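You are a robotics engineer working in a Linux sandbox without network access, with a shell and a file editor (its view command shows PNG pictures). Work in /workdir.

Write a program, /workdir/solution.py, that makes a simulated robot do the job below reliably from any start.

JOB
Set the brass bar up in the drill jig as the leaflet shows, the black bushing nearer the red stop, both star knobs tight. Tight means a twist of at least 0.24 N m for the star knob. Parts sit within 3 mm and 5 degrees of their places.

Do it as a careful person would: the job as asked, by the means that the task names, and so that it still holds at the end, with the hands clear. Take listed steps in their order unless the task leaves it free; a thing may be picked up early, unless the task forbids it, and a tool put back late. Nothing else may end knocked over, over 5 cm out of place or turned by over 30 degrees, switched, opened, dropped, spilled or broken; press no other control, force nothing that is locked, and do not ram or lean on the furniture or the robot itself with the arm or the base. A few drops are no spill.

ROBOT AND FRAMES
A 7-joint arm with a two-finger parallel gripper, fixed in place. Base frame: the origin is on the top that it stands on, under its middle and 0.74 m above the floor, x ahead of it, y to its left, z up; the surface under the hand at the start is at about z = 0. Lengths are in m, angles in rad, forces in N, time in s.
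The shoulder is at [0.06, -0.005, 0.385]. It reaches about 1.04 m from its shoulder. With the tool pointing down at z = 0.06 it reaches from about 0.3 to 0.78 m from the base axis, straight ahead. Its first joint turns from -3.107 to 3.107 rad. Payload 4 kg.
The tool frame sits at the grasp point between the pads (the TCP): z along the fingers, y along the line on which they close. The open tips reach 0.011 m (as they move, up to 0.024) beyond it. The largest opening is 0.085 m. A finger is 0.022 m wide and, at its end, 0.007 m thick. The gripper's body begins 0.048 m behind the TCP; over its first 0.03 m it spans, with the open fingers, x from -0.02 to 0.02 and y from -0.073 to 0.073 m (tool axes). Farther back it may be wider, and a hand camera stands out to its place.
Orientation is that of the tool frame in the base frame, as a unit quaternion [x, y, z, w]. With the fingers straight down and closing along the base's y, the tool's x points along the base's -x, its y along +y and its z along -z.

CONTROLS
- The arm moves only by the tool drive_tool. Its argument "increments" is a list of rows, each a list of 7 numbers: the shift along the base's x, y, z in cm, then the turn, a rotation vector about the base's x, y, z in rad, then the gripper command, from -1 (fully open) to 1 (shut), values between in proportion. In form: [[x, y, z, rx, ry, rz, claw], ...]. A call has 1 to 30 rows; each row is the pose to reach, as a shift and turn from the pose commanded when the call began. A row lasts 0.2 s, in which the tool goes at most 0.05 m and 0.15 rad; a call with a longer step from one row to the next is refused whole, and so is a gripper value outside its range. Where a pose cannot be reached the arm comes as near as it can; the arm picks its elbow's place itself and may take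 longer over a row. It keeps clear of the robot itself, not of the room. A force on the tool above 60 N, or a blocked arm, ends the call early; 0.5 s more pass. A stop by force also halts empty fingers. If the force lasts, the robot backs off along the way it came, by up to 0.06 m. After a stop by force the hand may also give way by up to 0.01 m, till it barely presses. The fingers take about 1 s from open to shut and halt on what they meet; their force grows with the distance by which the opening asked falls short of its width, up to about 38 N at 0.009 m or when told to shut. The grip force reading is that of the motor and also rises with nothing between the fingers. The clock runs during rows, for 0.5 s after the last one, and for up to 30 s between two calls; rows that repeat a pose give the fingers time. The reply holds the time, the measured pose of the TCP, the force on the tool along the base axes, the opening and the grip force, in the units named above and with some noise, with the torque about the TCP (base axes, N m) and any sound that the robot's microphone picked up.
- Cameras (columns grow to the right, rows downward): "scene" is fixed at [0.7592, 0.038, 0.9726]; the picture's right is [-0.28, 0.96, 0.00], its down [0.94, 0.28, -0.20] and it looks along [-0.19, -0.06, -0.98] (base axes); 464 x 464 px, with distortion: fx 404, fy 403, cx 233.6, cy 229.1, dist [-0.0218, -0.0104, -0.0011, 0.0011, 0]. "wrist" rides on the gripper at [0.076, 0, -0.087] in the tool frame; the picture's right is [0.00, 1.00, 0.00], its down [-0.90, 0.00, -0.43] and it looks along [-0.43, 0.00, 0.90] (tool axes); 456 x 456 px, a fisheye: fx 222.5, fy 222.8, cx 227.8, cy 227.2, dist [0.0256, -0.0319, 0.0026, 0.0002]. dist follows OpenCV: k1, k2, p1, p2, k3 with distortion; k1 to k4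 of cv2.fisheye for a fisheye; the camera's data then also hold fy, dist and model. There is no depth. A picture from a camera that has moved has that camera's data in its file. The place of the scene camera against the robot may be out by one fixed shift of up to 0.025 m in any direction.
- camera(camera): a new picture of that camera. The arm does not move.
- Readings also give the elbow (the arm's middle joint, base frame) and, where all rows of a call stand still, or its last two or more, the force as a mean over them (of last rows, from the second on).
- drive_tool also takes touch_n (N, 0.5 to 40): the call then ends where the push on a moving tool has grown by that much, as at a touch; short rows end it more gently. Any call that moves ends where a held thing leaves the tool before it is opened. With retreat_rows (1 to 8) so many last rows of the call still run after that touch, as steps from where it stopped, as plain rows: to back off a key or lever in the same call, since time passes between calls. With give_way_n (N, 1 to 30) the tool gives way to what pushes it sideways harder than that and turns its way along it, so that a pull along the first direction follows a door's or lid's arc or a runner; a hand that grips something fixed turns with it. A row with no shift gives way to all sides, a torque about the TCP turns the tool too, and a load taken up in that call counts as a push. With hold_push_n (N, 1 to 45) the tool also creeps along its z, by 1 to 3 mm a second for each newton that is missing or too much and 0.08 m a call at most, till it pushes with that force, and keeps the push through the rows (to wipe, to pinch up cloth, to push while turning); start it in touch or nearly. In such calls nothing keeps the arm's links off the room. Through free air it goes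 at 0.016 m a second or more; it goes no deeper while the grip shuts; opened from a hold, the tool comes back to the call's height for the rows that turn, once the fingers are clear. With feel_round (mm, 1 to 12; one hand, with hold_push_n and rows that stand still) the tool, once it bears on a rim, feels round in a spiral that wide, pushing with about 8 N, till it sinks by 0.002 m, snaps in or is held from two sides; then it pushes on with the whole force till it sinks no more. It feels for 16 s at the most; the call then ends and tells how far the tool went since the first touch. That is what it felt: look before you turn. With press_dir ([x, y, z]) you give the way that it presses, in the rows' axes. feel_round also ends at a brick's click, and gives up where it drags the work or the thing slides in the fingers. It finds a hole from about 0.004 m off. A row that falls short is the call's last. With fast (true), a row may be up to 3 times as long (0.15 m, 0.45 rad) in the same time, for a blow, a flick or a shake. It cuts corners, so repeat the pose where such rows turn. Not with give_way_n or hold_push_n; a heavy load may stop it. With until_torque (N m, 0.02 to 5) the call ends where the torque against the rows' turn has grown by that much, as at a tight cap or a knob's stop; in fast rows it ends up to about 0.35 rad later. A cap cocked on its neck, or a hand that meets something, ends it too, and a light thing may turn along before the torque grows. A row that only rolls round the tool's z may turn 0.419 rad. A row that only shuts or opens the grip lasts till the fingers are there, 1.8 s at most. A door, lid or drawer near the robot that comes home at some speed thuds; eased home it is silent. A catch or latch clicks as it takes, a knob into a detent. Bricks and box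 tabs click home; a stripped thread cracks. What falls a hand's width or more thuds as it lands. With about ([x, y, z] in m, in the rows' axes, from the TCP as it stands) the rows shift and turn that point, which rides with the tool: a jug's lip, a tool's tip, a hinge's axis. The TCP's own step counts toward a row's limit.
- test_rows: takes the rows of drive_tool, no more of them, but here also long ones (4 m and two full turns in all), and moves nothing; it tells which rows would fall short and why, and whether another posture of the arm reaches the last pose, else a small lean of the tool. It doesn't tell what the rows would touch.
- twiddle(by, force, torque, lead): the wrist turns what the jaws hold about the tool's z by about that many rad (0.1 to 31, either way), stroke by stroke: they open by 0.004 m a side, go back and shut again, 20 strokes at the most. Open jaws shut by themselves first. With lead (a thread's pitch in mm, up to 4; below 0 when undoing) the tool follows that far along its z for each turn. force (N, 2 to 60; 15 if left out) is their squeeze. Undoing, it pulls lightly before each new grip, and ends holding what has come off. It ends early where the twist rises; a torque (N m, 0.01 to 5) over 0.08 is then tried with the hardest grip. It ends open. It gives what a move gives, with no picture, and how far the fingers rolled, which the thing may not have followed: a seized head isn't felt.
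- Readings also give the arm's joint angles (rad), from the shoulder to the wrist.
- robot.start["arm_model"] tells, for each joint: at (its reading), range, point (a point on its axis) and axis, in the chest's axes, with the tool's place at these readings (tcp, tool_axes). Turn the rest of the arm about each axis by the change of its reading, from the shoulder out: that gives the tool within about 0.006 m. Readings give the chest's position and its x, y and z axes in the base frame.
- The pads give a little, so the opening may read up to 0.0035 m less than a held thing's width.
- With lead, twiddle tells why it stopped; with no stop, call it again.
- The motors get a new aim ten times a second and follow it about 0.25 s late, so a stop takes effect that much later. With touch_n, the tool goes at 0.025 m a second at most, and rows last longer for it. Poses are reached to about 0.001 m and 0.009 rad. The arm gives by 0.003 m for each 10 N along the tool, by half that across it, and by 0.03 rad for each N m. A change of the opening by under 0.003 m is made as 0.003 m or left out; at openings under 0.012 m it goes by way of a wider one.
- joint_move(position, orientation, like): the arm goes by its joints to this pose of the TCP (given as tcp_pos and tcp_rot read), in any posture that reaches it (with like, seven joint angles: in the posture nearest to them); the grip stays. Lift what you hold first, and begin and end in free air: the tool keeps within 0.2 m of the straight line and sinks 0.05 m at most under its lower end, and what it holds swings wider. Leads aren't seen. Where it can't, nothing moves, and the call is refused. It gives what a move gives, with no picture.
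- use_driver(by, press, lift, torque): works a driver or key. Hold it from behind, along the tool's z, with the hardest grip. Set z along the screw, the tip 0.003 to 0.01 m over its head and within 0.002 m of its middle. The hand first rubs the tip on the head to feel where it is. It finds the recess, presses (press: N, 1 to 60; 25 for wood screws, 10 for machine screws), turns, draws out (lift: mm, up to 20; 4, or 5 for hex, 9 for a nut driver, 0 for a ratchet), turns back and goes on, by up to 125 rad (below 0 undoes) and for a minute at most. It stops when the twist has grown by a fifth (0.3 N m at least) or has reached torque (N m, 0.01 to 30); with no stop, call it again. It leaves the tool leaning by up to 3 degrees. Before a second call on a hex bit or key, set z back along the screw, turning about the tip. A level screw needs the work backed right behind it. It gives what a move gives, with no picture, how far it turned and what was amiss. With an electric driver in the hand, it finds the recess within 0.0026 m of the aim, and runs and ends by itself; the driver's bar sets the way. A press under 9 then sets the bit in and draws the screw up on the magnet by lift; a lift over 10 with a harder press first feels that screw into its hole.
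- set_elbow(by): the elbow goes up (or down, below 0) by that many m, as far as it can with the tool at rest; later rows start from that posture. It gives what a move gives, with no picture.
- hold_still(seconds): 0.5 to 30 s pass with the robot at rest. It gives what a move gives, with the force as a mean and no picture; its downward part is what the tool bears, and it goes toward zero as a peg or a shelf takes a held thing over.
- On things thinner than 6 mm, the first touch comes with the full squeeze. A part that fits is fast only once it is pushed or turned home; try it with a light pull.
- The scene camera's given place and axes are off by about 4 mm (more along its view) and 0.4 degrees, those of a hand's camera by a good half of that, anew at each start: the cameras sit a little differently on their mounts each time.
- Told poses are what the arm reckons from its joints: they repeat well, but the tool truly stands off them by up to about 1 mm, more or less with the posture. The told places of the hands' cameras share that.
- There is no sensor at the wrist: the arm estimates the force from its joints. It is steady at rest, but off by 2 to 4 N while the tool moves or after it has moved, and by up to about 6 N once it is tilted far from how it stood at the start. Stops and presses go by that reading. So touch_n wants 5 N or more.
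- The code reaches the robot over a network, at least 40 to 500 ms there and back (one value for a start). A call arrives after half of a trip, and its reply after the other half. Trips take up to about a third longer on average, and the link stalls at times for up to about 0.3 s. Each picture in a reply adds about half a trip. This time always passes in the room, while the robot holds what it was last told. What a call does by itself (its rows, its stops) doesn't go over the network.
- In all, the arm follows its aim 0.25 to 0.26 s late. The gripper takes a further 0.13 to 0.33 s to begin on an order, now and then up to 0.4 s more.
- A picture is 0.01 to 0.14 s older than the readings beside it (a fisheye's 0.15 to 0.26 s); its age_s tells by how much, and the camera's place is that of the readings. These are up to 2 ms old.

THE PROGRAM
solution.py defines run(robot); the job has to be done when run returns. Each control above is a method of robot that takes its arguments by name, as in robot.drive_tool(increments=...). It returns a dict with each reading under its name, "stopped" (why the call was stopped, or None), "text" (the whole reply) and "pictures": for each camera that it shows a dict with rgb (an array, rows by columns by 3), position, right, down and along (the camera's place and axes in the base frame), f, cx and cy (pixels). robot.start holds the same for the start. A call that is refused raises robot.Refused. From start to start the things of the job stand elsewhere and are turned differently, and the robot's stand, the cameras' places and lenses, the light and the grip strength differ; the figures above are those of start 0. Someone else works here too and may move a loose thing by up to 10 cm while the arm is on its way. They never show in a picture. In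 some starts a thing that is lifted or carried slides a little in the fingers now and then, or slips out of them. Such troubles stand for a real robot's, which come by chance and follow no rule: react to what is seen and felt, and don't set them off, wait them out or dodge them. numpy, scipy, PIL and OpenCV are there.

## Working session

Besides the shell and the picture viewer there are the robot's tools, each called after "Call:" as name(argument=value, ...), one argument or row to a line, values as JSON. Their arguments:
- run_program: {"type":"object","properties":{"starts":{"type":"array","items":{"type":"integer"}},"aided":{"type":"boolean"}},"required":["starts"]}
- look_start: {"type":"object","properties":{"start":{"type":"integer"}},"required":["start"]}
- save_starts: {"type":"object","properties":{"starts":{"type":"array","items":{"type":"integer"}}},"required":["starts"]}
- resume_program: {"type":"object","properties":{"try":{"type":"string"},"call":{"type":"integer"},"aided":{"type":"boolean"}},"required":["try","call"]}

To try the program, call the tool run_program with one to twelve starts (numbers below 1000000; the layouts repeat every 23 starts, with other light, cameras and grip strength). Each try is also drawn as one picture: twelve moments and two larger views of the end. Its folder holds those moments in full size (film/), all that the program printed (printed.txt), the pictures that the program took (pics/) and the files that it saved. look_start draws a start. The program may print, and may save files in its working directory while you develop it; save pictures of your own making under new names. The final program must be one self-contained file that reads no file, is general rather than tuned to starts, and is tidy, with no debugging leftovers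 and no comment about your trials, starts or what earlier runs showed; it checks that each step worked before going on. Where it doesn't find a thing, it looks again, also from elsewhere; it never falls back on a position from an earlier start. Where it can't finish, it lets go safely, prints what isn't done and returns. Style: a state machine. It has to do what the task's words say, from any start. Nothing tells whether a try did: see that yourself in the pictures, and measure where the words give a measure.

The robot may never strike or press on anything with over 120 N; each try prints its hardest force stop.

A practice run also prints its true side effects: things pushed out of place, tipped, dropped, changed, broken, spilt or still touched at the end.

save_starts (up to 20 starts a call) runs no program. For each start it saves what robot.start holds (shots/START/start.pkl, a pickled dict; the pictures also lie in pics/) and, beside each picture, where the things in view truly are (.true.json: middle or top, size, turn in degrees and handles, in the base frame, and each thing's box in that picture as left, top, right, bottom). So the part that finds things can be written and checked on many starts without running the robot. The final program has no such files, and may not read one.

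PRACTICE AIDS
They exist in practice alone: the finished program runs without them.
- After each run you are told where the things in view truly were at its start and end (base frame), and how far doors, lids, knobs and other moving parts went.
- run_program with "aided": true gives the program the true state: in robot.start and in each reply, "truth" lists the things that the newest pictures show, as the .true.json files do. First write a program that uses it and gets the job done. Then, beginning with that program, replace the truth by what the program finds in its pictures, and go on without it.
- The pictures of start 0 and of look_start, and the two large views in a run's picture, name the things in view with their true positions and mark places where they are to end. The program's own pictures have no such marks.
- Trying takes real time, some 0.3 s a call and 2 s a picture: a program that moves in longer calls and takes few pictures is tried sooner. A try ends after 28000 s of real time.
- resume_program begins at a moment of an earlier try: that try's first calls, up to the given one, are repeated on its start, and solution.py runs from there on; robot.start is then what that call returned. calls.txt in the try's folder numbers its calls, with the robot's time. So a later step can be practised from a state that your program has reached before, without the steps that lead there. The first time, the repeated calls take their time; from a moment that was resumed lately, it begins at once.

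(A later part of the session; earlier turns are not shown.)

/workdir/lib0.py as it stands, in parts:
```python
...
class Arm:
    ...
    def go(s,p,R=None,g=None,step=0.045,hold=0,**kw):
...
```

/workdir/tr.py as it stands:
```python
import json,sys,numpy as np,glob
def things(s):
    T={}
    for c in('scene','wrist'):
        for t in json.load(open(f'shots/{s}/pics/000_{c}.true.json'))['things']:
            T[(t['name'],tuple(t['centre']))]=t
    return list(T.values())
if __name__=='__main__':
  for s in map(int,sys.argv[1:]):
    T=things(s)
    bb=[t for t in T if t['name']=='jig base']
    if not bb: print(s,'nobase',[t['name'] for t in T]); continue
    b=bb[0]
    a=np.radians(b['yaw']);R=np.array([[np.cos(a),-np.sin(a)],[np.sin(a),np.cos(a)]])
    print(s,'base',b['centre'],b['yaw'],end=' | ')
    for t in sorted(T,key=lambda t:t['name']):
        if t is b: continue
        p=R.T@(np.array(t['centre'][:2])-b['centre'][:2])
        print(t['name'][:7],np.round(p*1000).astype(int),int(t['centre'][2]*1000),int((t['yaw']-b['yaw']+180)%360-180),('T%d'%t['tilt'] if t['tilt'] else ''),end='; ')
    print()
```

View /workdir/v/a.png

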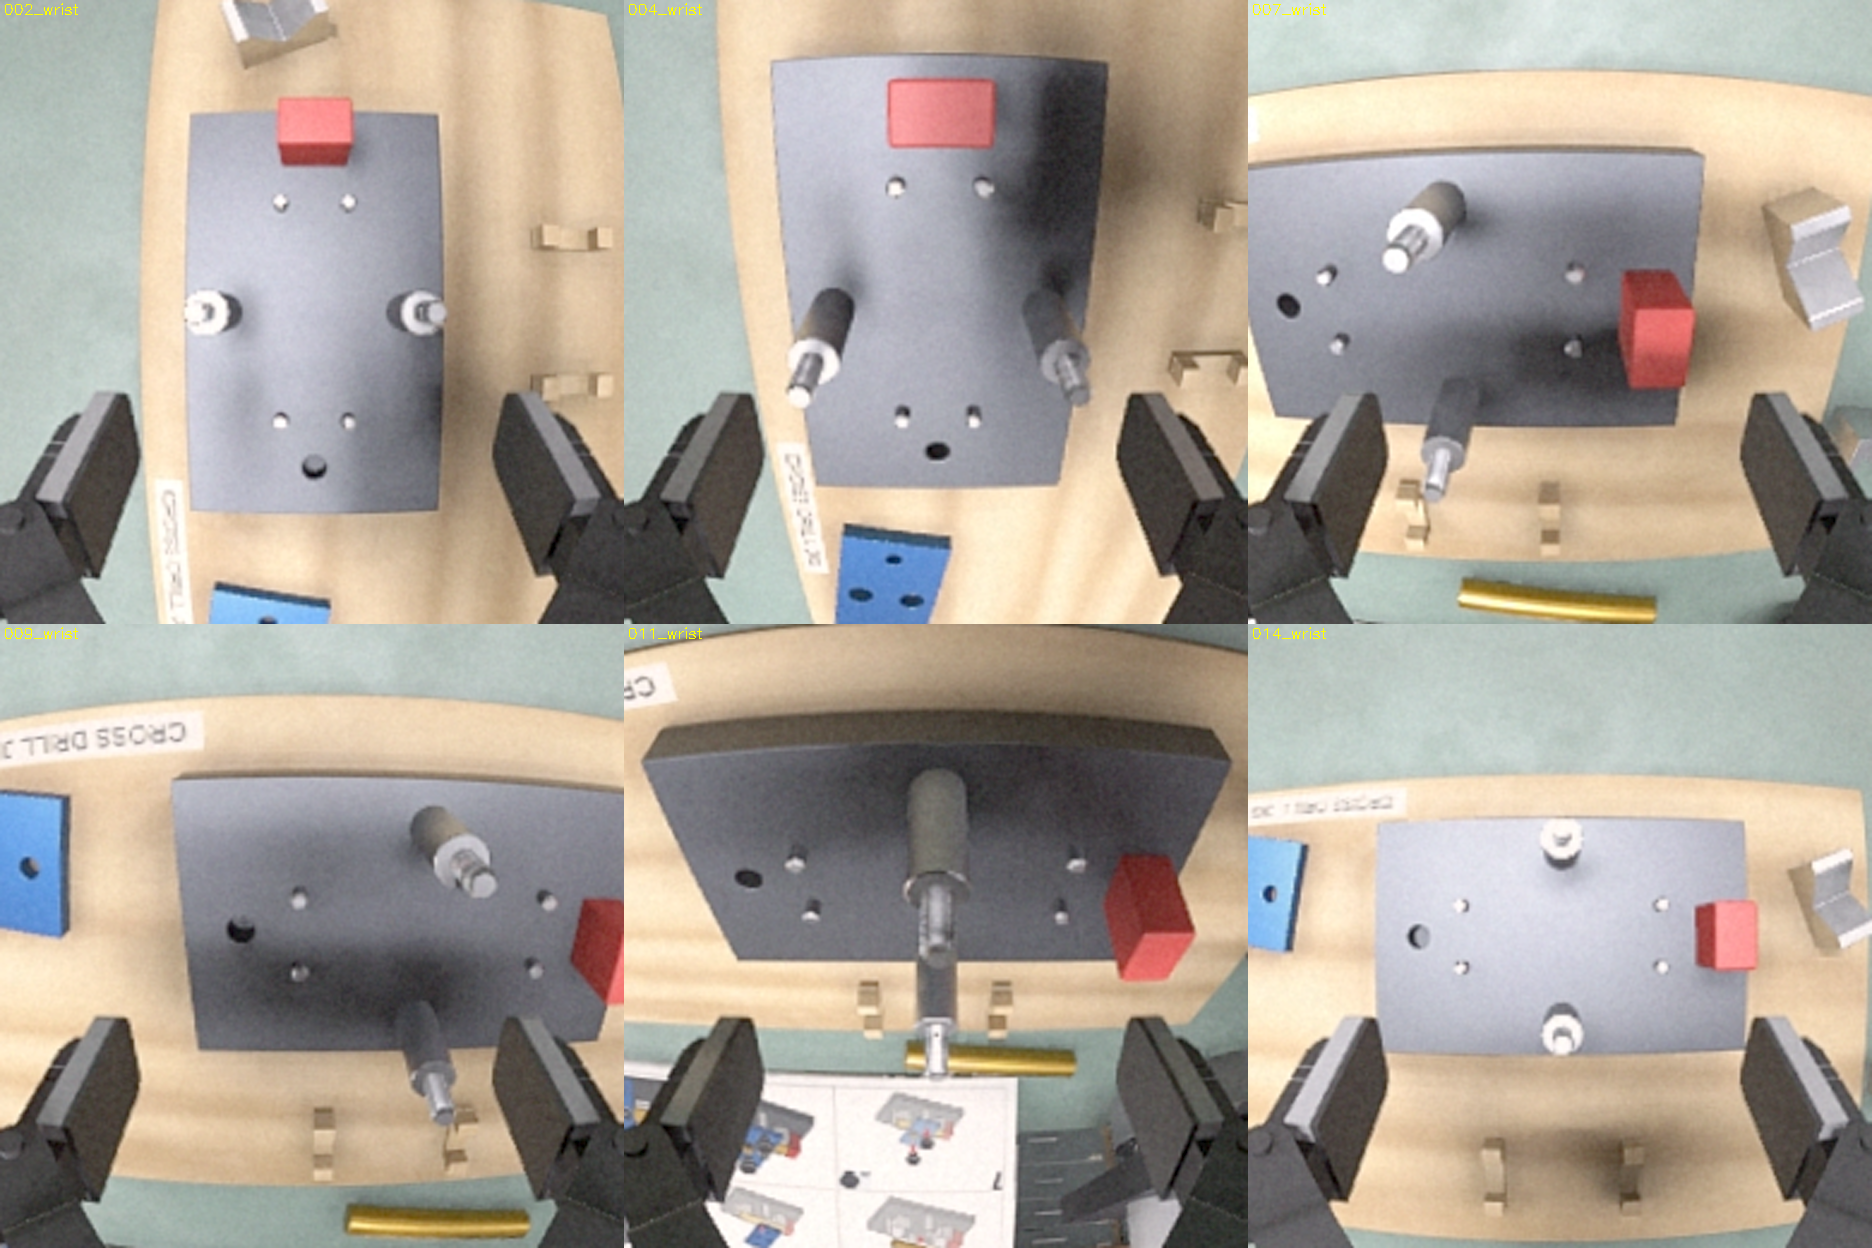

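View /workdir/v/b.png

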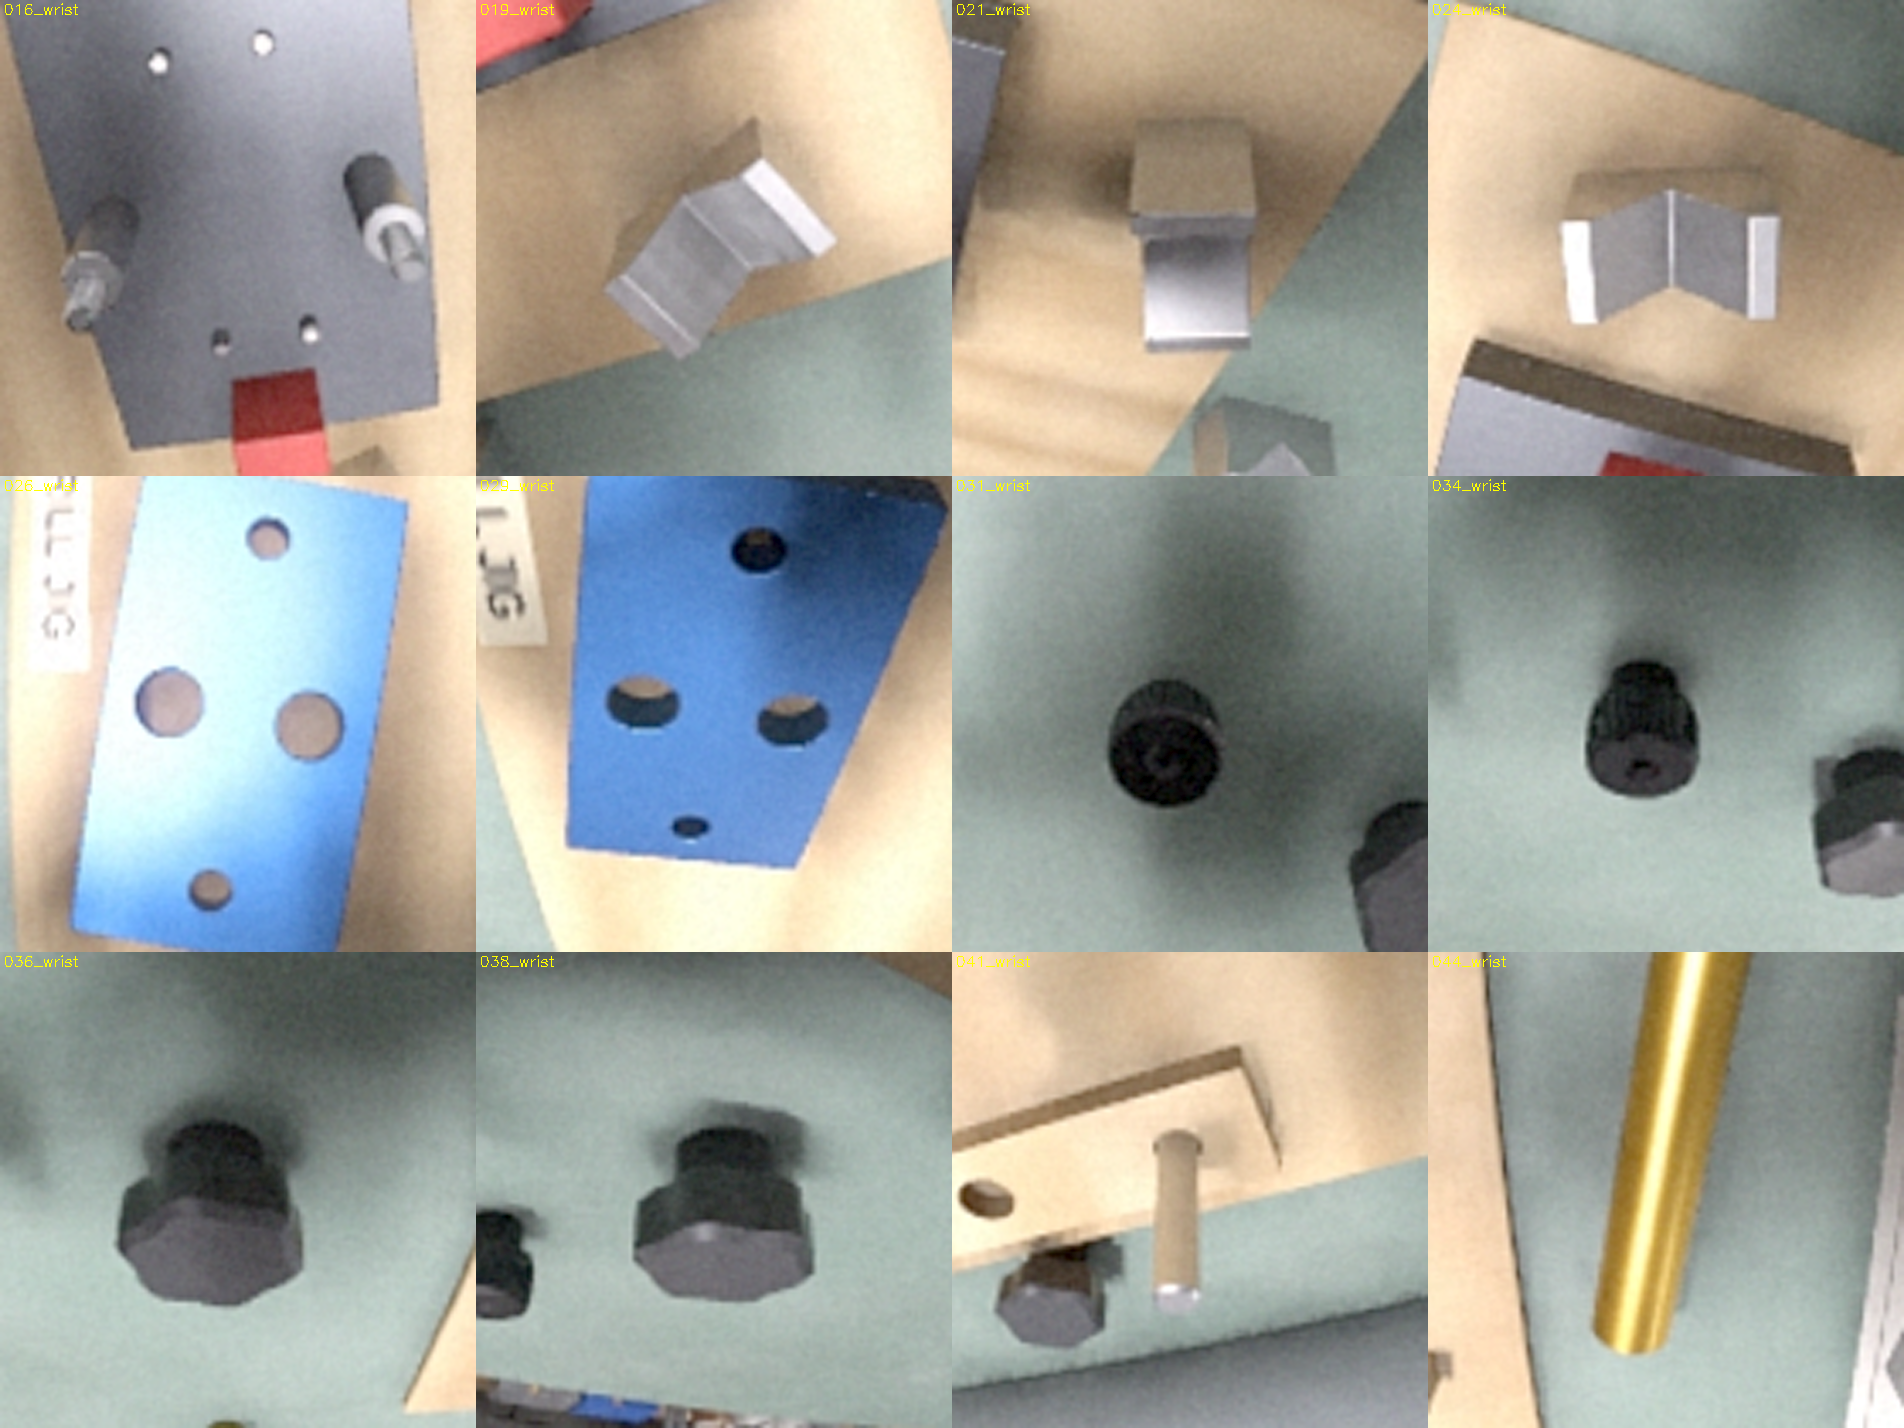

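```bash
cd /workdir; cat runs/005_start10/calls.txt | head -8; python3 - <<'E'
import pickle,numpy as np,json
from tr import things
for s in range(23):
    T=things(s); d=pickle.load(open(f'shots/{s}/start.pkl','rb'))
    pin=[t for t in T if t['name']=='stop pin'][0]
    a=np.radians(pin['yaw']);R=np.array([[np.cos(a),-np.sin(a)],[np.sin(a),np.cos(a)]])
    o=np.array(pin['centre'][:2])-R@[.395,.083]
    print(s,np.round(o,3),pin['yaw'],'robot in jig',np.round(R.T@(-o),3),d['chest position'],d['joint angles'])
    print('    ',end='')
    for t in sorted(T,key=lambda t:t['name']):
        if t['name'] in('stop pin','jig base','jig kit board','mower bail','beige work shorts','mower starter handle'): continue
        p=R.T@(np.array(t['centre'][:2])-o)
        print(t['name'][:7],np.round(p*1000).astype(int),int(t['centre'][2]*1000),'r%d'%(1000*np.hypot(*t['centre'][:2])),('T%d'%t['tilt'] if t['tilt'] else ''),(t['size'],t['yaw']-pin['yaw']) if 'tub' in t['name'] else '',end='; ')
    print()
E
```

```text
1 2.2 s drive_tool
2 2.3 s camera
3 4.3 s drive_tool
4 4.5 s camera
5 8.1 s drive_tool
6 8.3 s camera
7 9.9 s drive_tool
8 10.1 s camera
0 [ 0.44  -0.044] 45.0 robot in jig [-0.28   0.343] [-0.0, -0.0003, 0.3848] [0.045, 0.527, 0.696, 1.461, -0.346, 1.278, -2.456]
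    black d [ 276 -174] 11 r759  ; brass b [150 204] 10 r451  ; bushing [155 -35] 11 r576  ; gold dr [438  43] 11 r778  ; star kn [266 -12] 19 r651  ; star kn [292  54] 19 r641  ; vee blo [-178  -12] 20 r369 T12 ; vee blo [-103  101] 21 r299  ; 
1 [ 0.405 -0.08 ] 45.0 robot in jig [-0.23   0.343] [-0.0001, -0.0001, 0.3848] [-0.457, 0.49, 0.286, 1.426, -0.141, 1.244, -2.386]
    black d [ 266 -133] 11 r687  ; brass b [318 215] 10 r562 T131 ; bushing [ 109 -158] 5 r605  ; gold dr [329 -29] 17 r672  ; star kn [ 458 -165] 13 r855  ; star kn [282 -20] 19 r627  ; vee blo [-138  -73] 21 r425  ; vee blo [-112  108] 21 r263  ; 
2 [ 0.405 -0.08 ] 45.0 robot in jig [-0.23   0.343] [-0.0001, -0.0, 0.3848] [0.354, 0.709, 0.805, 1.414, -0.52, 1.236, -2.642]
    black d [462   9] 11 r768  ; brass b [-43 162] 16 r260  ; bushing [173 -37] 11 r554  ; gold dr [ 309 -173] 11 r746  ; star kn [ 444 -169] 13 r846  ; star kn [ 370 -102] 14 r747 T63 ; vee blo [-153   -8] 21 r359  ; vee blo [-137   95] 21 r264  ; 
3 [0.343 0.28 ] 90.0 robot in jig [-0.28   0.343] [-0.0001, 0.0001, 0.3848] [0.082, 0.442, -0.604, 1.592, 0.265, 1.19, 2.4]
    black d [333  20] 17 r692  ; brass b [190 118] 16 r521  ; bushing [197 -96] 10 r648 T5 ; gold dr [ 344 -176] 11 r811  ; star kn [256   6] 19 r633  ; star kn [ 314 -124] 13 r755  ; vee blo [-162  -66] 21 r425  ; vee blo [-157   36] 21 r330  ; 
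4 [ 0.309 -0.016] -45.0 robot in jig [-0.23  -0.207] [-0.0, 0.0001, 0.3848] [-0.728, 0.592, 0.105, 1.435, -0.065, 1.119, -2.299]
    black d [409 -70] 17 r653  ; brass b [ -7 154] 16 r424  ; bushing [ 195 -117] 9 r434 T4 ; gold dr [ 450 -126] 11 r684  ; star kn [465  17] 16 r730 T90 ; star kn [270  46] 19 r560  ; vee blo [-241   96] 15 r303  ; vee blo [-182  -64] 19 r150 T11 ; 
5 [ 0.334 -0.08 ] 45.0 robot in jig [-0.18   0.293] [0.0, -0.0, 0.385] [0.623, 0.562, -0.183, 1.504, 0.11, 1.086, 2.313]
    black d [430   5] 17 r674  ; brass b [ -6 197] 10 r198  ; bushing [170   1] 11 r455  ; drill j [204 330] 133 r385  ; gold dr [470  -5] 11 r714  ; star kn [372 -61] 19 r655  ; star kn [ 313 -156] 13 r666  ; vee blo [-169  -20] 21 r312  ; vee blo [-182   52] 19 r241 T10 ; washing [635  63] 50 r847  ([0.3, 0.27, 0.1], -90.0); 
6 [ 0.28  -0.343] 0.0 robot in jig [-0.28   0.343] [-0.0001, -0.0001, 0.3848] [-0.545, 0.745, -1.019, 1.538, 0.66, 1.23, 2.559]
    black d [311 -20] 17 r693  ; brass b [229 166] 16 r538  ; bushing [166 -94] 10 r624 T5 ; drill j [103 347] 133 r383  ; gold dr [250  46] 17 r607  ; star kn [ 307 -106] 14 r739 T63 ; star kn [462  17] 13 r810  ; vee blo [-140   30] 21 r342  ; vee blo [-235   63] 15 r283  ; 
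7 [ 0.23  -0.343] 0.0 robot in jig [-0.23   0.343] [-0.0, -0.0, 0.3848] [-1.222, 0.305, 0.065, 1.763, -0.021, 1.075, -1.848]
    black d [253 -36] 17 r613  ; brass b [ 40 194] 10 r308  ; bushing [147 -14] 11 r519  ; gold dr [ 431 -145] 11 r821  ; star kn [337  -3] 19 r664  ; star kn [ 310 -171] 13 r745  ; vee blo [-208  100] 15 r243  ; vee blo [-129   55] 21 r305  ; 
8 [ 0.44  -0.044] 45.0 robot in jig [-0.28   0.343] [0.0001, 0.0001, 0.3849] [-0.009, 0.565, 0.675, 1.529, -0.372, 1.176, -2.391]
    black d [366 -55] 17 r758  ; brass b [141 159] 16 r459  ; bushing [173 -92] 10 r628 T5 ; gold dr [ 258 -156] 11 r733  ; star kn [295   5] 19 r667  ; star kn [462  31] 13 r805  ; vee blo [-133   74] 21 r306  ; vee blo [-240   67] 15 r278  ; 
9 [ 0.44  -0.045] 45.0 robot in jig [-0.28   0.343] [0.0001, 0.0001, 0.3848] [0.438, 0.635, 0.932, 1.564, -0.534, 1.213, -2.55]
    black d [462  41] 11 r800  ; brass b [-21 170] 16 r310 T7 ; bushing [190 -26] 11 r597  ; gold dr [420  11] 17 r774 T1 ; star kn [ 447 -118] 13 r860  ; star kn [346  38] 19 r696  ; vee blo [-248   64] 15 r281  ; vee blo [-166  -61] 21 r419  ; 
10 [ 0.28  -0.343] 0.0 robot in jig [-0.28   0.343] [0.0, 0.0001, 0.385] [-0.396, 0.571, 0.328, 1.593, -0.206, 1.012, -2.354]
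    black d [ 278 -194] 11 r774  ; brass b [-39 207] 10 r276  ; bushing [190 -29] 11 r599  ; drill j [146 353] 133 r426  ; gold dr [ 453 -140] 11 r877  ; star kn [440  25] 13 r787  ; star kn [ 310 -141] 13 r763  ; vee blo [-199   81] 15 r274  ; vee blo [-137  -18] 21 r388  ; 
11 [ 0.405 -0.009] 45.0 robot in jig [-0.28   0.293] [-0.0001, 0.0001, 0.3849] [0.899, 0.588, -0.161, 1.47, 0.101, 1.093, 2.061]
    black d [ 319 -169] 11 r757  ; brass b [153 203] 10 r442 T180 ; bushing [177 -69] 11 r582  ; drill j [100 310] 133 r380  ; gold dr [470  21] 11 r798  ; star kn [350 -22] 19 r704  ; star kn [ 300 -119] 13 r711  ; vee blo [-164  -19] 21 r332  ; vee blo [-185   75] 19 r238 T9 ; 
12 [ 0.28  -0.343] 0.0 robot in jig [-0.28   0.343] [0.0002, 0.0001, 0.3847] [-0.663, 0.785, -1.192, 1.45, 0.73, 1.395, 2.59]
    black d [377 -65] 17 r773  ; brass b [237 224] 10 r530 T90 ; bushing [179 -79] 11 r623  ; drill j [128 353] 133 r408  ; gold dr [346 -14] 17 r720  ; star kn [285 -62] 19 r695  ; star kn [293  57] 19 r640  ; vee blo [-221   79] 15 r270  ; vee blo [-166   21] 21 r341  ; 
13 [ 0.28  -0.343] 0.0 robot in jig [-0.28   0.343] [-0.0001, 0.0001, 0.3848] [-0.044, 0.496, 0.623, 1.431, -0.291, 1.309, -2.456]
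    black d [338  53] 17 r682  ; brass b [-80 139] 16 r285  ; bushing [192 -43] 11 r609  ; drill j [156 320] 133 r436  ; gold dr [ 326 -205] 11 r817  ; star kn [ 266 -192] 13 r764  ; star kn [280   2] 19 r655  ; vee blo [-229  108] 15 r240  ; vee blo [-161  -94] 19 r452 T12 ; 
14 [ 0.28  -0.243] 0.0 robot in jig [-0.28   0.243] [-0.0001, -0.0001, 0.3849] [-0.166, 0.504, 0.494, 1.524, -0.25, 1.176, -2.438]
    black d [267 -34] 17 r613  ; brass b [284 198] 10 r565  ; bushing [ 159 -212] 5 r632  ; drill j [ 83 352] 133 r379  ; gold dr [ 334 -135] 11 r721  ; star kn [363 -15] 19 r692  ; star kn [ 272 -136] 13 r669  ; vee blo [-184  -68] 18 r325 T21 ; vee blo [-214   91] 15 r165  ; 
15 [ 0.44  -0.045] 45.0 robot in jig [-0.28   0.343] [0.0001, 0.0, 0.3848] [-0.12, 0.518, 0.548, 1.478, -0.279, 1.222, -2.435]
    black d [466  26] 11 r810  ; brass b [201 118] 16 r530  ; bushing [186 -23] 11 r592  ; gold dr [271  23] 17 r637  ; star kn [449 -92] 13 r848  ; star kn [ 300 -189] 13 r786  ; vee blo [-179    7] 19 r351 T11 ; vee blo [-131  -67] 21 r436  ; 
16 [0.369 0.026] 45.0 robot in jig [-0.28   0.243] [-0.0, -0.0001, 0.3848] [0.035, 0.438, -0.569, 1.881, 0.295, 0.906, 2.398]
    black d [ 274 -107] 10 r655 T90 ; brass b [167 166] 16 r453  ; bushing [157 -91] 10 r549 T5 ; drill j [131 321] 133 r417  ; gold dr [333 -91] 11 r697  ; star kn [248  29] 19 r569  ; star kn [461  56] 13 r764  ; vee blo [-176  -63] 20 r322 T15 ; vee blo [-167   36] 21 r235  ; 
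17 [ 0.405 -0.009] 45.0 robot in jig [-0.28   0.293] [0.0001, -0.0001, 0.3847] [0.885, 0.403, -0.122, 1.765, 0.056, 0.976, 2.114]
    black d [361 -44] 17 r724  ; brass b [-5 89] 16 r342  ; bushing [ 232 -100] 10 r645 T4 ; drill j [237 331] 133 r519  ; gold dr [427  26] 17 r755  ; star kn [299  -3] 19 r650  ; star kn [ 365 -192] 13 r806  ; vee blo [-168  -81] 21 r390  ; vee blo [-152   39] 21 r284  ; 
18 [ 0.28  -0.343] 0.0 robot in jig [-0.28   0.343] [-0.0, 0.0001, 0.3849] [-0.663, 0.731, -1.257, 1.463, 0.695, 1.447, 2.539]
    black d [428 -67] 17 r818  ; brass b [ 55 147] 16 r388  ; bushing [205 -48] 11 r622  ; drill j [149 329] 133 r429  ; gold dr [ 360 -194] 11 r835  ; star kn [336 -19] 19 r714  ; star kn [ 279 -149] 13 r744  ; vee blo [-166   59] 21 r306  ; vee blo [-254   71] 15 r273  ; 
19 [ 0.28  -0.343] 0.0 robot in jig [-0.28   0.343] [-0.0, 0.0, 0.3848] [-0.831, 0.52, 0.075, 1.421, -0.04, 1.199, -2.232]
    black d [357  44] 17 r703  ; brass b [ 46 154] 16 r376  ; bushing [176  -1] 11 r571  ; gold dr [ 448 -141] 11 r874  ; star kn [ 265 -147] 13 r732  ; star kn [337 -15] 19 r713  ; vee blo [-232  107] 15 r240  ; vee blo [-177 -144] 15 r497  ; 
20 [ 0.309 -0.016] -45.0 robot in jig [-0.23  -0.207] [0.0001, -0.0002, 0.3848] [-0.62, 0.635, -1.162, 1.625, 0.604, 1.286, 2.496]
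    black d [292  24] 17 r570  ; brass b [164 118] 16 r510  ; bushing [ 222 -217] 5 r452  ; drill j [ 40 316] 133 r588  ; gold dr [317 -24] 17 r576  ; star kn [453  -5] 13 r712  ; star kn [ 423 -125] 13 r658  ; vee blo [-222   88] 15 r294  ; vee blo [-186  -41] 18 r172 T15 ; 
21 [ 0.44  -0.044] 45.0 robot in jig [-0.28   0.343] [0.0001, -0.0, 0.385] [0.243, 0.675, 0.798, 1.532, -0.513, 1.152, -2.485]
    black d [ 457 -127] 11 r873  ; brass b [ 73 175] 15 r390 T6 ; bushing [220 -15] 11 r615  ; gold dr [456  21] 10 r803 T90 ; star kn [317 -47] 19 r713  ; star kn [387 -81] 19 r789  ; vee blo [-153  -38] 21 r401  ; vee blo [-159   35] 21 r330  ; 
22 [ 0.405 -0.009] 45.0 robot in jig [-0.28   0.293] [0.0001, 0.0001, 0.3848] [0.195, 0.634, 0.881, 1.391, -0.489, 1.342, -2.443]
    black d [ 395 -172] 11 r819  ; brass b [ 25 164] 16 r331  ; bushing [138 -80] 11 r559  ; gold dr [265 -27] 17 r632  ; star kn [ 251 -115] 16 r669 T90 ; star kn [ 345 -126] 13 r752  ; vee blo [-186   19] 18 r289 T15 ; vee blo [-232  105] 15 r194  ; 
```

View /workdir/runs/005_start10/film.png

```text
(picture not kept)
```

```bash
cd /workdir; python3 -c "
import pickle,numpy as np,cv2
ims=[]
for s in (4,14,20,22,16,21):
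    d=pickle.load(open(f'shots/{s}/start.pkl','rb'))
    im=d['pictures']['scene']['rgb'][:,:,::-1].copy()
    im=cv2.resize(im,(650,650),interpolation=cv2.INTER_CUBIC)
    im=(255*(im/255.)**0.7).astype(np.uint8)
    cv2.putText(im,str(s),(5,25),0,0.8,(0,0,255),2)
    ims.append(im)
cv2.imwrite(f'v/a.png',np.vstack([np.hstack(ims[:3]),np.hstack(ims[3:])]))
"
```

```text
(no output)
```

View /workdir/v/a.png

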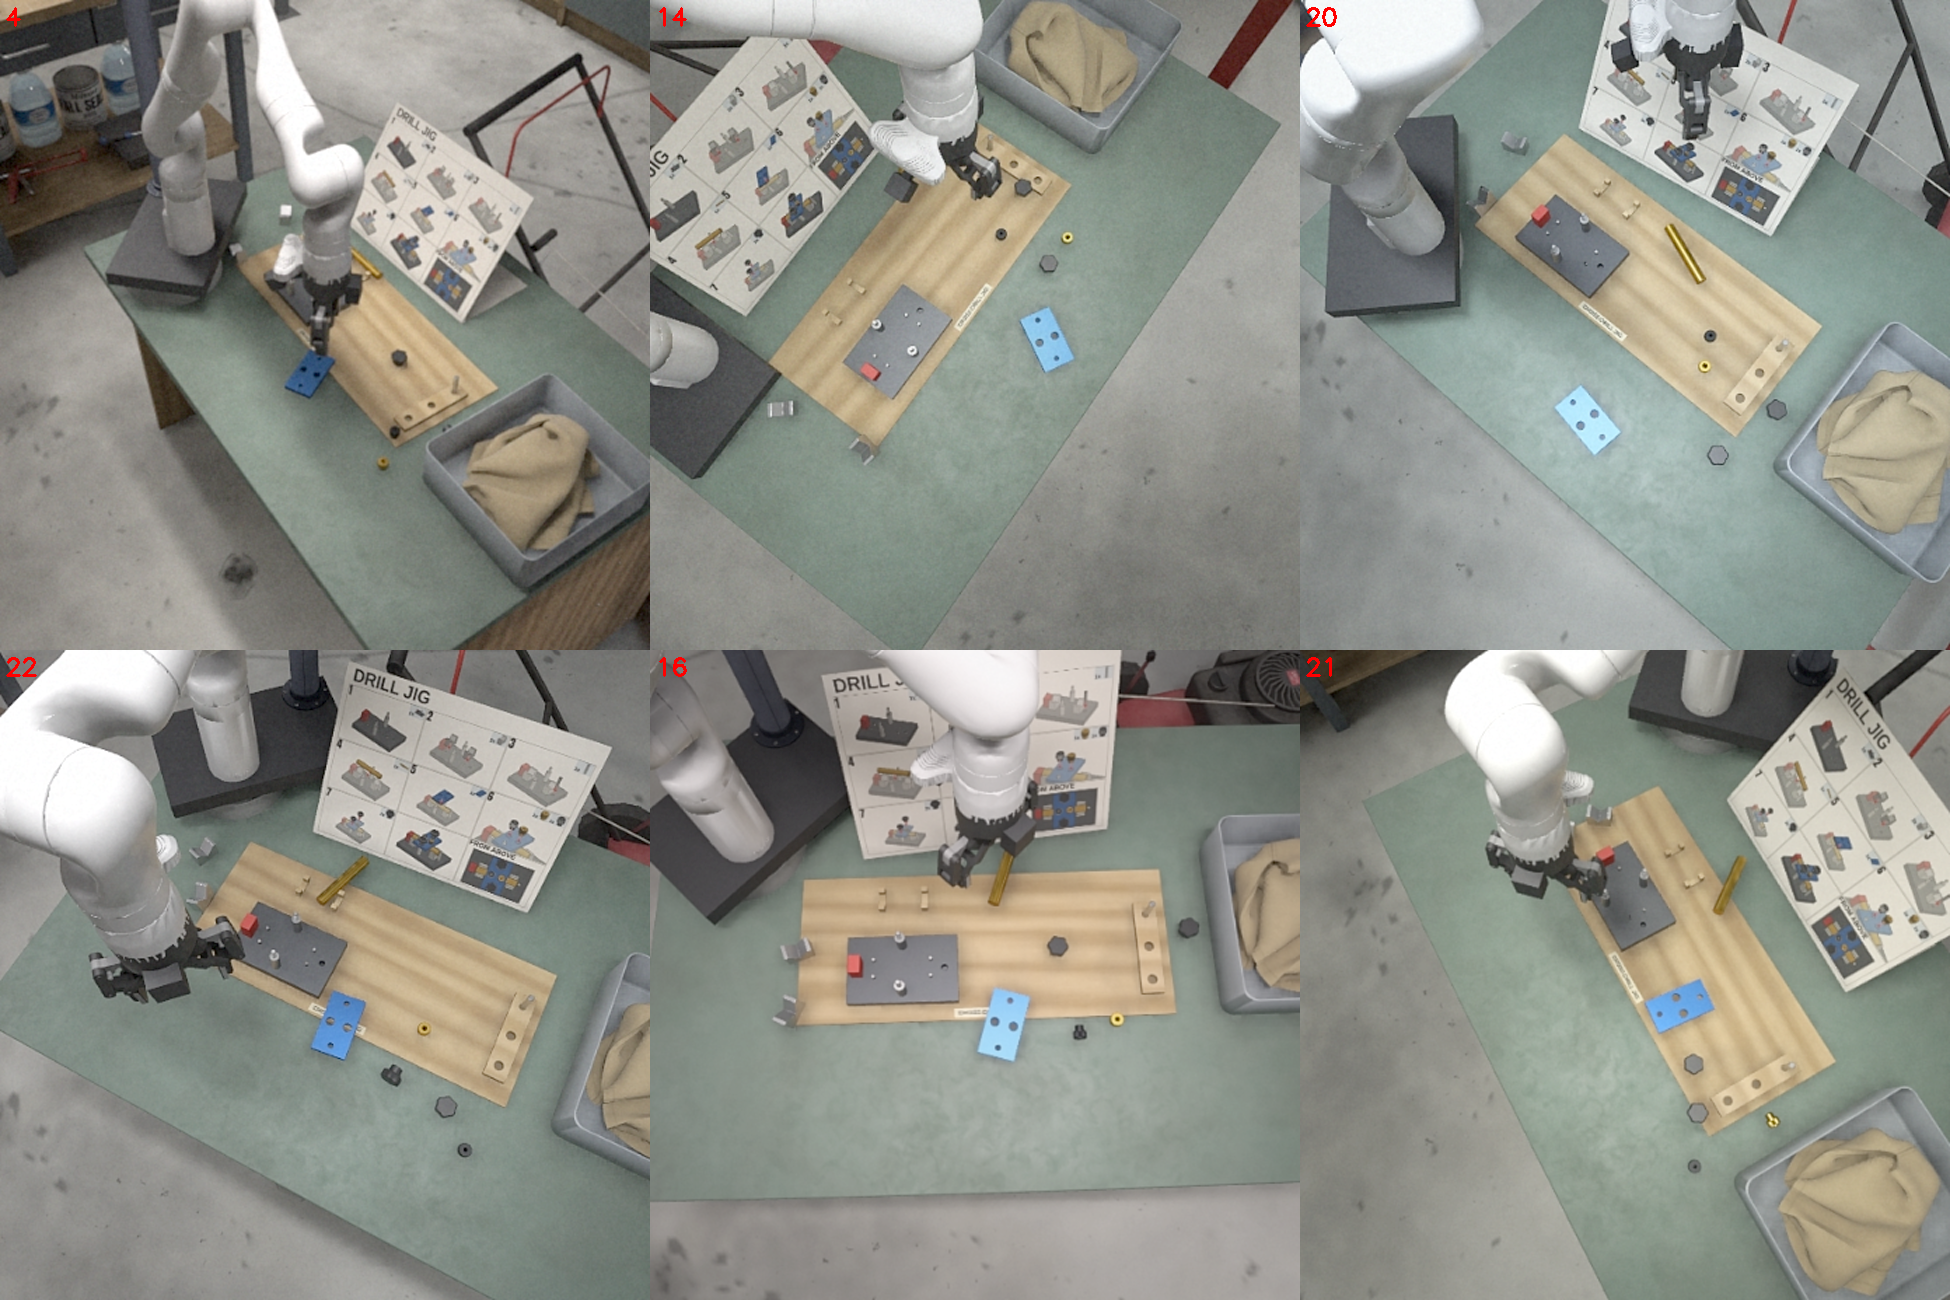

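```bash
cd /workdir; cat lib0.py > solution.py; cat >> solution.py <<'E'
def run(robot):
    a=Arm(robot)
    sc=robot.start['pictures']['scene']
    al=np.array(sc['along']); z=np.array(sc['down']); x=np.array(sc['right'])
    p=sc['position']+0.36*al+0.09*z
    def Rm(roll):
        X=-x; Z=z; Y=np.cross(Z,X)
        return Rot.from_matrix(np.c_[X,Y,Z])*Rot.from_euler('z',roll)
    a.go([0.6,-0.1,0.5])
    for roll,g in ((0,-1),(90,-1),(90,-0.2),(90,0.45),(90,1),(180,1)):
        r=a.go(p,Rm(np.radians(roll)),g=g,hold=6); print(r['text'])
        robot.camera(camera='scene')
        robot.camera(camera='wrist')
    print(robot.test_rows(increments=[[0,0,5,0,0,0,1],[40,0,5,0,0,0,1],[0,0,-20,0,0,0,1]]))
E
```

```text
(no output)
```

Call:
run_program(
  starts=[0],
)

```text
start 0: the program ran to its end; ended at 26 s after 20 calls; force stops 0; side effects: none; picture: runs/006_start0/film.png
truly, at the start (base frame, m): vee block middle [0.323, -0.179, 0.02], turned 122.0 degrees; vee block middle [0.296, -0.045, 0.021], turned -23.0 degrees; stop pin middle [0.661, 0.294, 0.034], turned 45.0 degrees; brass bar middle [0.402, 0.206, 0.01], turned -159.0 degrees; bushing plate middle [0.575, 0.041, 0.011], turned 61.0 degrees; black drill bushing middle [0.759, 0.028, 0.011], turned 159.0 degrees; gold drill bushing middle [0.72, 0.296, 0.011], turned -47.0 degrees; star knob middle [0.637, 0.135, 0.019], turned -94.0 degrees; star knob middle [0.609, 0.201, 0.019], turned -179.0 degrees; jig base middle [0.441, -0.044, 0.045], turned 45.0 degrees; jig kit board middle [0.502, 0.078, 0.011], turned 45.0 degrees
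truly, at the end (base frame, m): stop pin middle [0.661, 0.294, 0.034], turned 45.0 degrees; brass bar middle [0.402, 0.206, 0.01], turned -159.0 degrees; bushing plate middle [0.575, 0.041, 0.011], turned 61.0 degrees; gold drill bushing middle [0.72, 0.296, 0.011], turned -47.0 degrees; star knob middle [0.637, 0.135, 0.019], turned -94.0 degrees; star knob middle [0.609, 0.201, 0.019], turned -179.0 degrees
3, -0.768, -0.171, -1.824]
elbow: [0.2109, -0.1819, 0.7331]
joints allow a turn about the tool's z of: [2.967, -6.283]
chest position: [-0.0, -0.0003, 0.3848]
chest axes: [[1.0, 0.0, 0.0], [0.0, 1.0, 0.0], [0.0, 0.0, 1.0]]
time: 15.0
tcp_pos: [0.7749, 0.0427, 0.6016]
tcp_rot: [-0.11, 0.766, 0.089, 0.627]
wrist_force: [-0.8, -0.6, 2.4]
mean force: [-0.71, -0.61, 2.48]
ft_torque: [-0.45, 0.48, 0.15]
gripper_width: 0.0511
grip_force: 0.1
joint angles: [-0.838, 0.611, -1.21, 1.613, -0.768, -0.171, -1.824]
elbow: [0.2109, -0.1819, 0.7331]
joints allow a turn about the tool's z of: [2.967, -6.283]
chest position: [-0.0, -0.0003, 0.3848]
chest axes: [[1.0, 0.0, 0.0], [0.0, 1.0, 0.0], [0.0, 0.0, 1.0]]
time: 18.0
tcp_pos: [0.7749, 0.0427, 0.6016]
tcp_rot: [-0.11, 0.766, 0.089, 0.627]
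wrist_force: [-0.7, -0.6, 2.4]
mean force: [-0.72, -0.61, 2.46]
ft_torque: [-0.46, 0.48, 0.14]
gripper_width: 0.023
grip_force: 0.0
joint angles: [-0.838, 0.611, -1.21, 1.613, -0.768, -0.171, -1.824]
elbow: [0.2109, -0.1819, 0.7331]
joints allow a turn about the tool's z of: [2.967, -6.283]
chest position: [-0.0, -0.0003, 0.3848]
chest axes: [[1.0, 0.0, 0.0], [0.0, 1.0, 0.0], [0.0, 0.0, 1.0]]
time: 20.9
tcp_pos: [0.7749, 0.0427, 0.6016]
tcp_rot: [-0.11, 0.766, 0.089, 0.627]
wrist_force: [-0.7, -0.7, 2.5]
mean force: [-0.74, -0.62, 2.45]
ft_torque: [-0.46, 0.5, 0.13]
gripper_width: 0.0
grip_force: 27.6
joint angles: [-0.838, 0.611, -1.21, 1.613, -0.768, -0.171, -1.824]
elbow: [0.2109, -0.1819, 0.7331]
joints allow a turn about the tool's z of: [2.967, -6.283]
chest position: [-0.0, -0.0003, 0.3848]
chest axes: [[1.0, 0.0, 0.0], [0.0, 1.0, 0.0], [0.0, 0.0, 1.0]]
time: 25.4
tcp_pos: [0.7758, 0.0423, 0.602]
tcp_rot: [0.464, 0.62, 0.507, 0.379]
wrist_force: [-1.5, -1.5, 2.6]
mean force: [-1.36, -1.44, 2.64]
ft_torque: [-0.42, 0.43, 0.14]
gripper_width: 0.0
grip_force: 28.2
joint angles: [-0.887, 0.883, -1.606, 1.606, -1.134, -0.49, -2.74]
elbow: [0.2539, -0.2562, 0.6572]
joints allow a turn about the tool's z of: [1.396, -6.283]
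chest position: [-0.0, -0.0003, 0.3848]
chest axes: [[1.0, 0.0, 0.0], [0.0, 1.0, 0.0], [0.0, 0.0, 1.0]]
{'stopped': None, 'text': 'would fall short: row 2, 3 (row 2: joint 4 at its end (1 is at the shoulder); short by 0.167 m and 0.0 rad; another posture of the arm reaches the last pose)', 'would fall short': 'row 2, 3 (row 2: joint 4 at its end (1 is at the shoulder); short by 0.167 m and 0.0 rad; another posture of the arm reaches the last pose)', 'pictures': {}}
```

```bash
cd /workdir; cat > core0.py <<'E'
import numpy as np, cv2, json
from scipy.spatial.transform import Rotation as Rot
class View:
    def __init__(s,pic):
        s.rgb=np.asarray(pic['rgb']); s.p=np.array(pic['position'],float)
        M=np.c_[pic['right'],pic['down'],pic['along']]; u,_,vt=np.linalg.svd(M); s.R=u@vt
        s.f=np.array([pic['f'],pic.get('fy',pic['f'])]); s.c=np.array([pic['cx'],pic['cy']]); s.k=np.array(pic['dist'],float); s.fish=pic['model']=='fisheye'
    def proj(s,X):
        q=(np.asarray(X)-s.p)@s.R; k=s.k
        if s.fish:
            r=np.hypot(q[...,0],q[...,1])+1e-12; t=np.arctan2(r,q[...,2]); t2=t*t
            return q[...,:2]*(t*(1+t2*(k[0]+t2*(k[1]+t2*(k[2]+t2*k[3]))))/r)[...,None]*s.f+s.c
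        x=q[...,0]/q[...,2]; y=q[...,1]/q[...,2]; r2=x*x+y*y; d=1+r2*(k[0]+r2*(k[1]+r2*k[4]))
        return np.stack([x*d+2*k[2]*x*y+k[3]*(r2+2*x*x),y*d+k[2]*(r2+2*y*y)+2*k[3]*x*y],-1)*s.f+s.c
    def ray(s,uv):
        uv=np.asarray(uv,float).reshape(-1,1,2); K=np.array([[s.f[0],0,s.c[0]],[0,s.f[1],s.c[1]],[0,0,1]])
        n=(cv2.fisheye.undistortPoints(uv,K,s.k[:4]) if s.fish else cv2.undistortPoints(uv,K,s.k)).reshape(-1,2)
        d=np.c_[n,np.ones(len(n))]@s.R.T; return d/np.linalg.norm(d,axis=1,keepdims=True)
    def onz(s,uv,z):
        d=s.ray(uv); return s.p+d*((z-s.p[2])/d[:,2])[:,None]
    def plane(s,o,ex,ey,xs,ys):
        X=o+xs[None,:,None]*np.array(ex)+ys[:,None,None]*np.array(ey)
        uv=s.proj(X).astype(np.float32); return cv2.remap(s.rgb,uv[...,0],uv[...,1],cv2.INTER_CUBIC)
def loadpic(f):
    d=json.load(open(f[:-4]+'.json')); d['rgb']=cv2.imread(f)[:,:,::-1].copy(); return d
def load(f): return View(loadpic(f))
E
python3 - <<'E'
from core0 import *
import glob,re
fs=sorted(glob.glob('runs/006_start0/pics/*scene.png'))[1:]
t=open('runs/006_start0/printed.txt').read()
P=[eval(x) for x in re.findall(r'tcp_pos: (\[.*?\])',t)]; Q=[eval(x) for x in re.findall(r'tcp_rot: (\[.*?\])',t)]
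ims=[]
for f,p,q,ax in zip(fs,P,Q,(0,1,1,1,1,0)):
    v=load(f); R=Rot.from_quat(q).as_matrix()
    xs=np.arange(-0.12,0.12,0.0004); ys=np.arange(-0.25,0.05,0.0004)
    im=v.plane(np.array(p),R[:,ax],R[:,2],xs,ys)[:,:,::-1].copy()
    im=(255*(im/255.)**0.6).astype(np.uint8)
    for x in np.arange(-0.12,0.121,0.02):
        for y in np.arange(-0.24,0.05,0.02):
            cv2.circle(im,(int(round((x+0.12)/0.0004)),int(round((y+0.25)/0.0004))),4 if abs(x)+abs(y)<1e-6 else 1,(0,0,255),-1)
    ims.append(im)
cv2.imwrite('v/a.png',np.vstack([np.hstack(ims[:3]),np.hstack(ims[3:])]))
E
```

```text
(no output)
```

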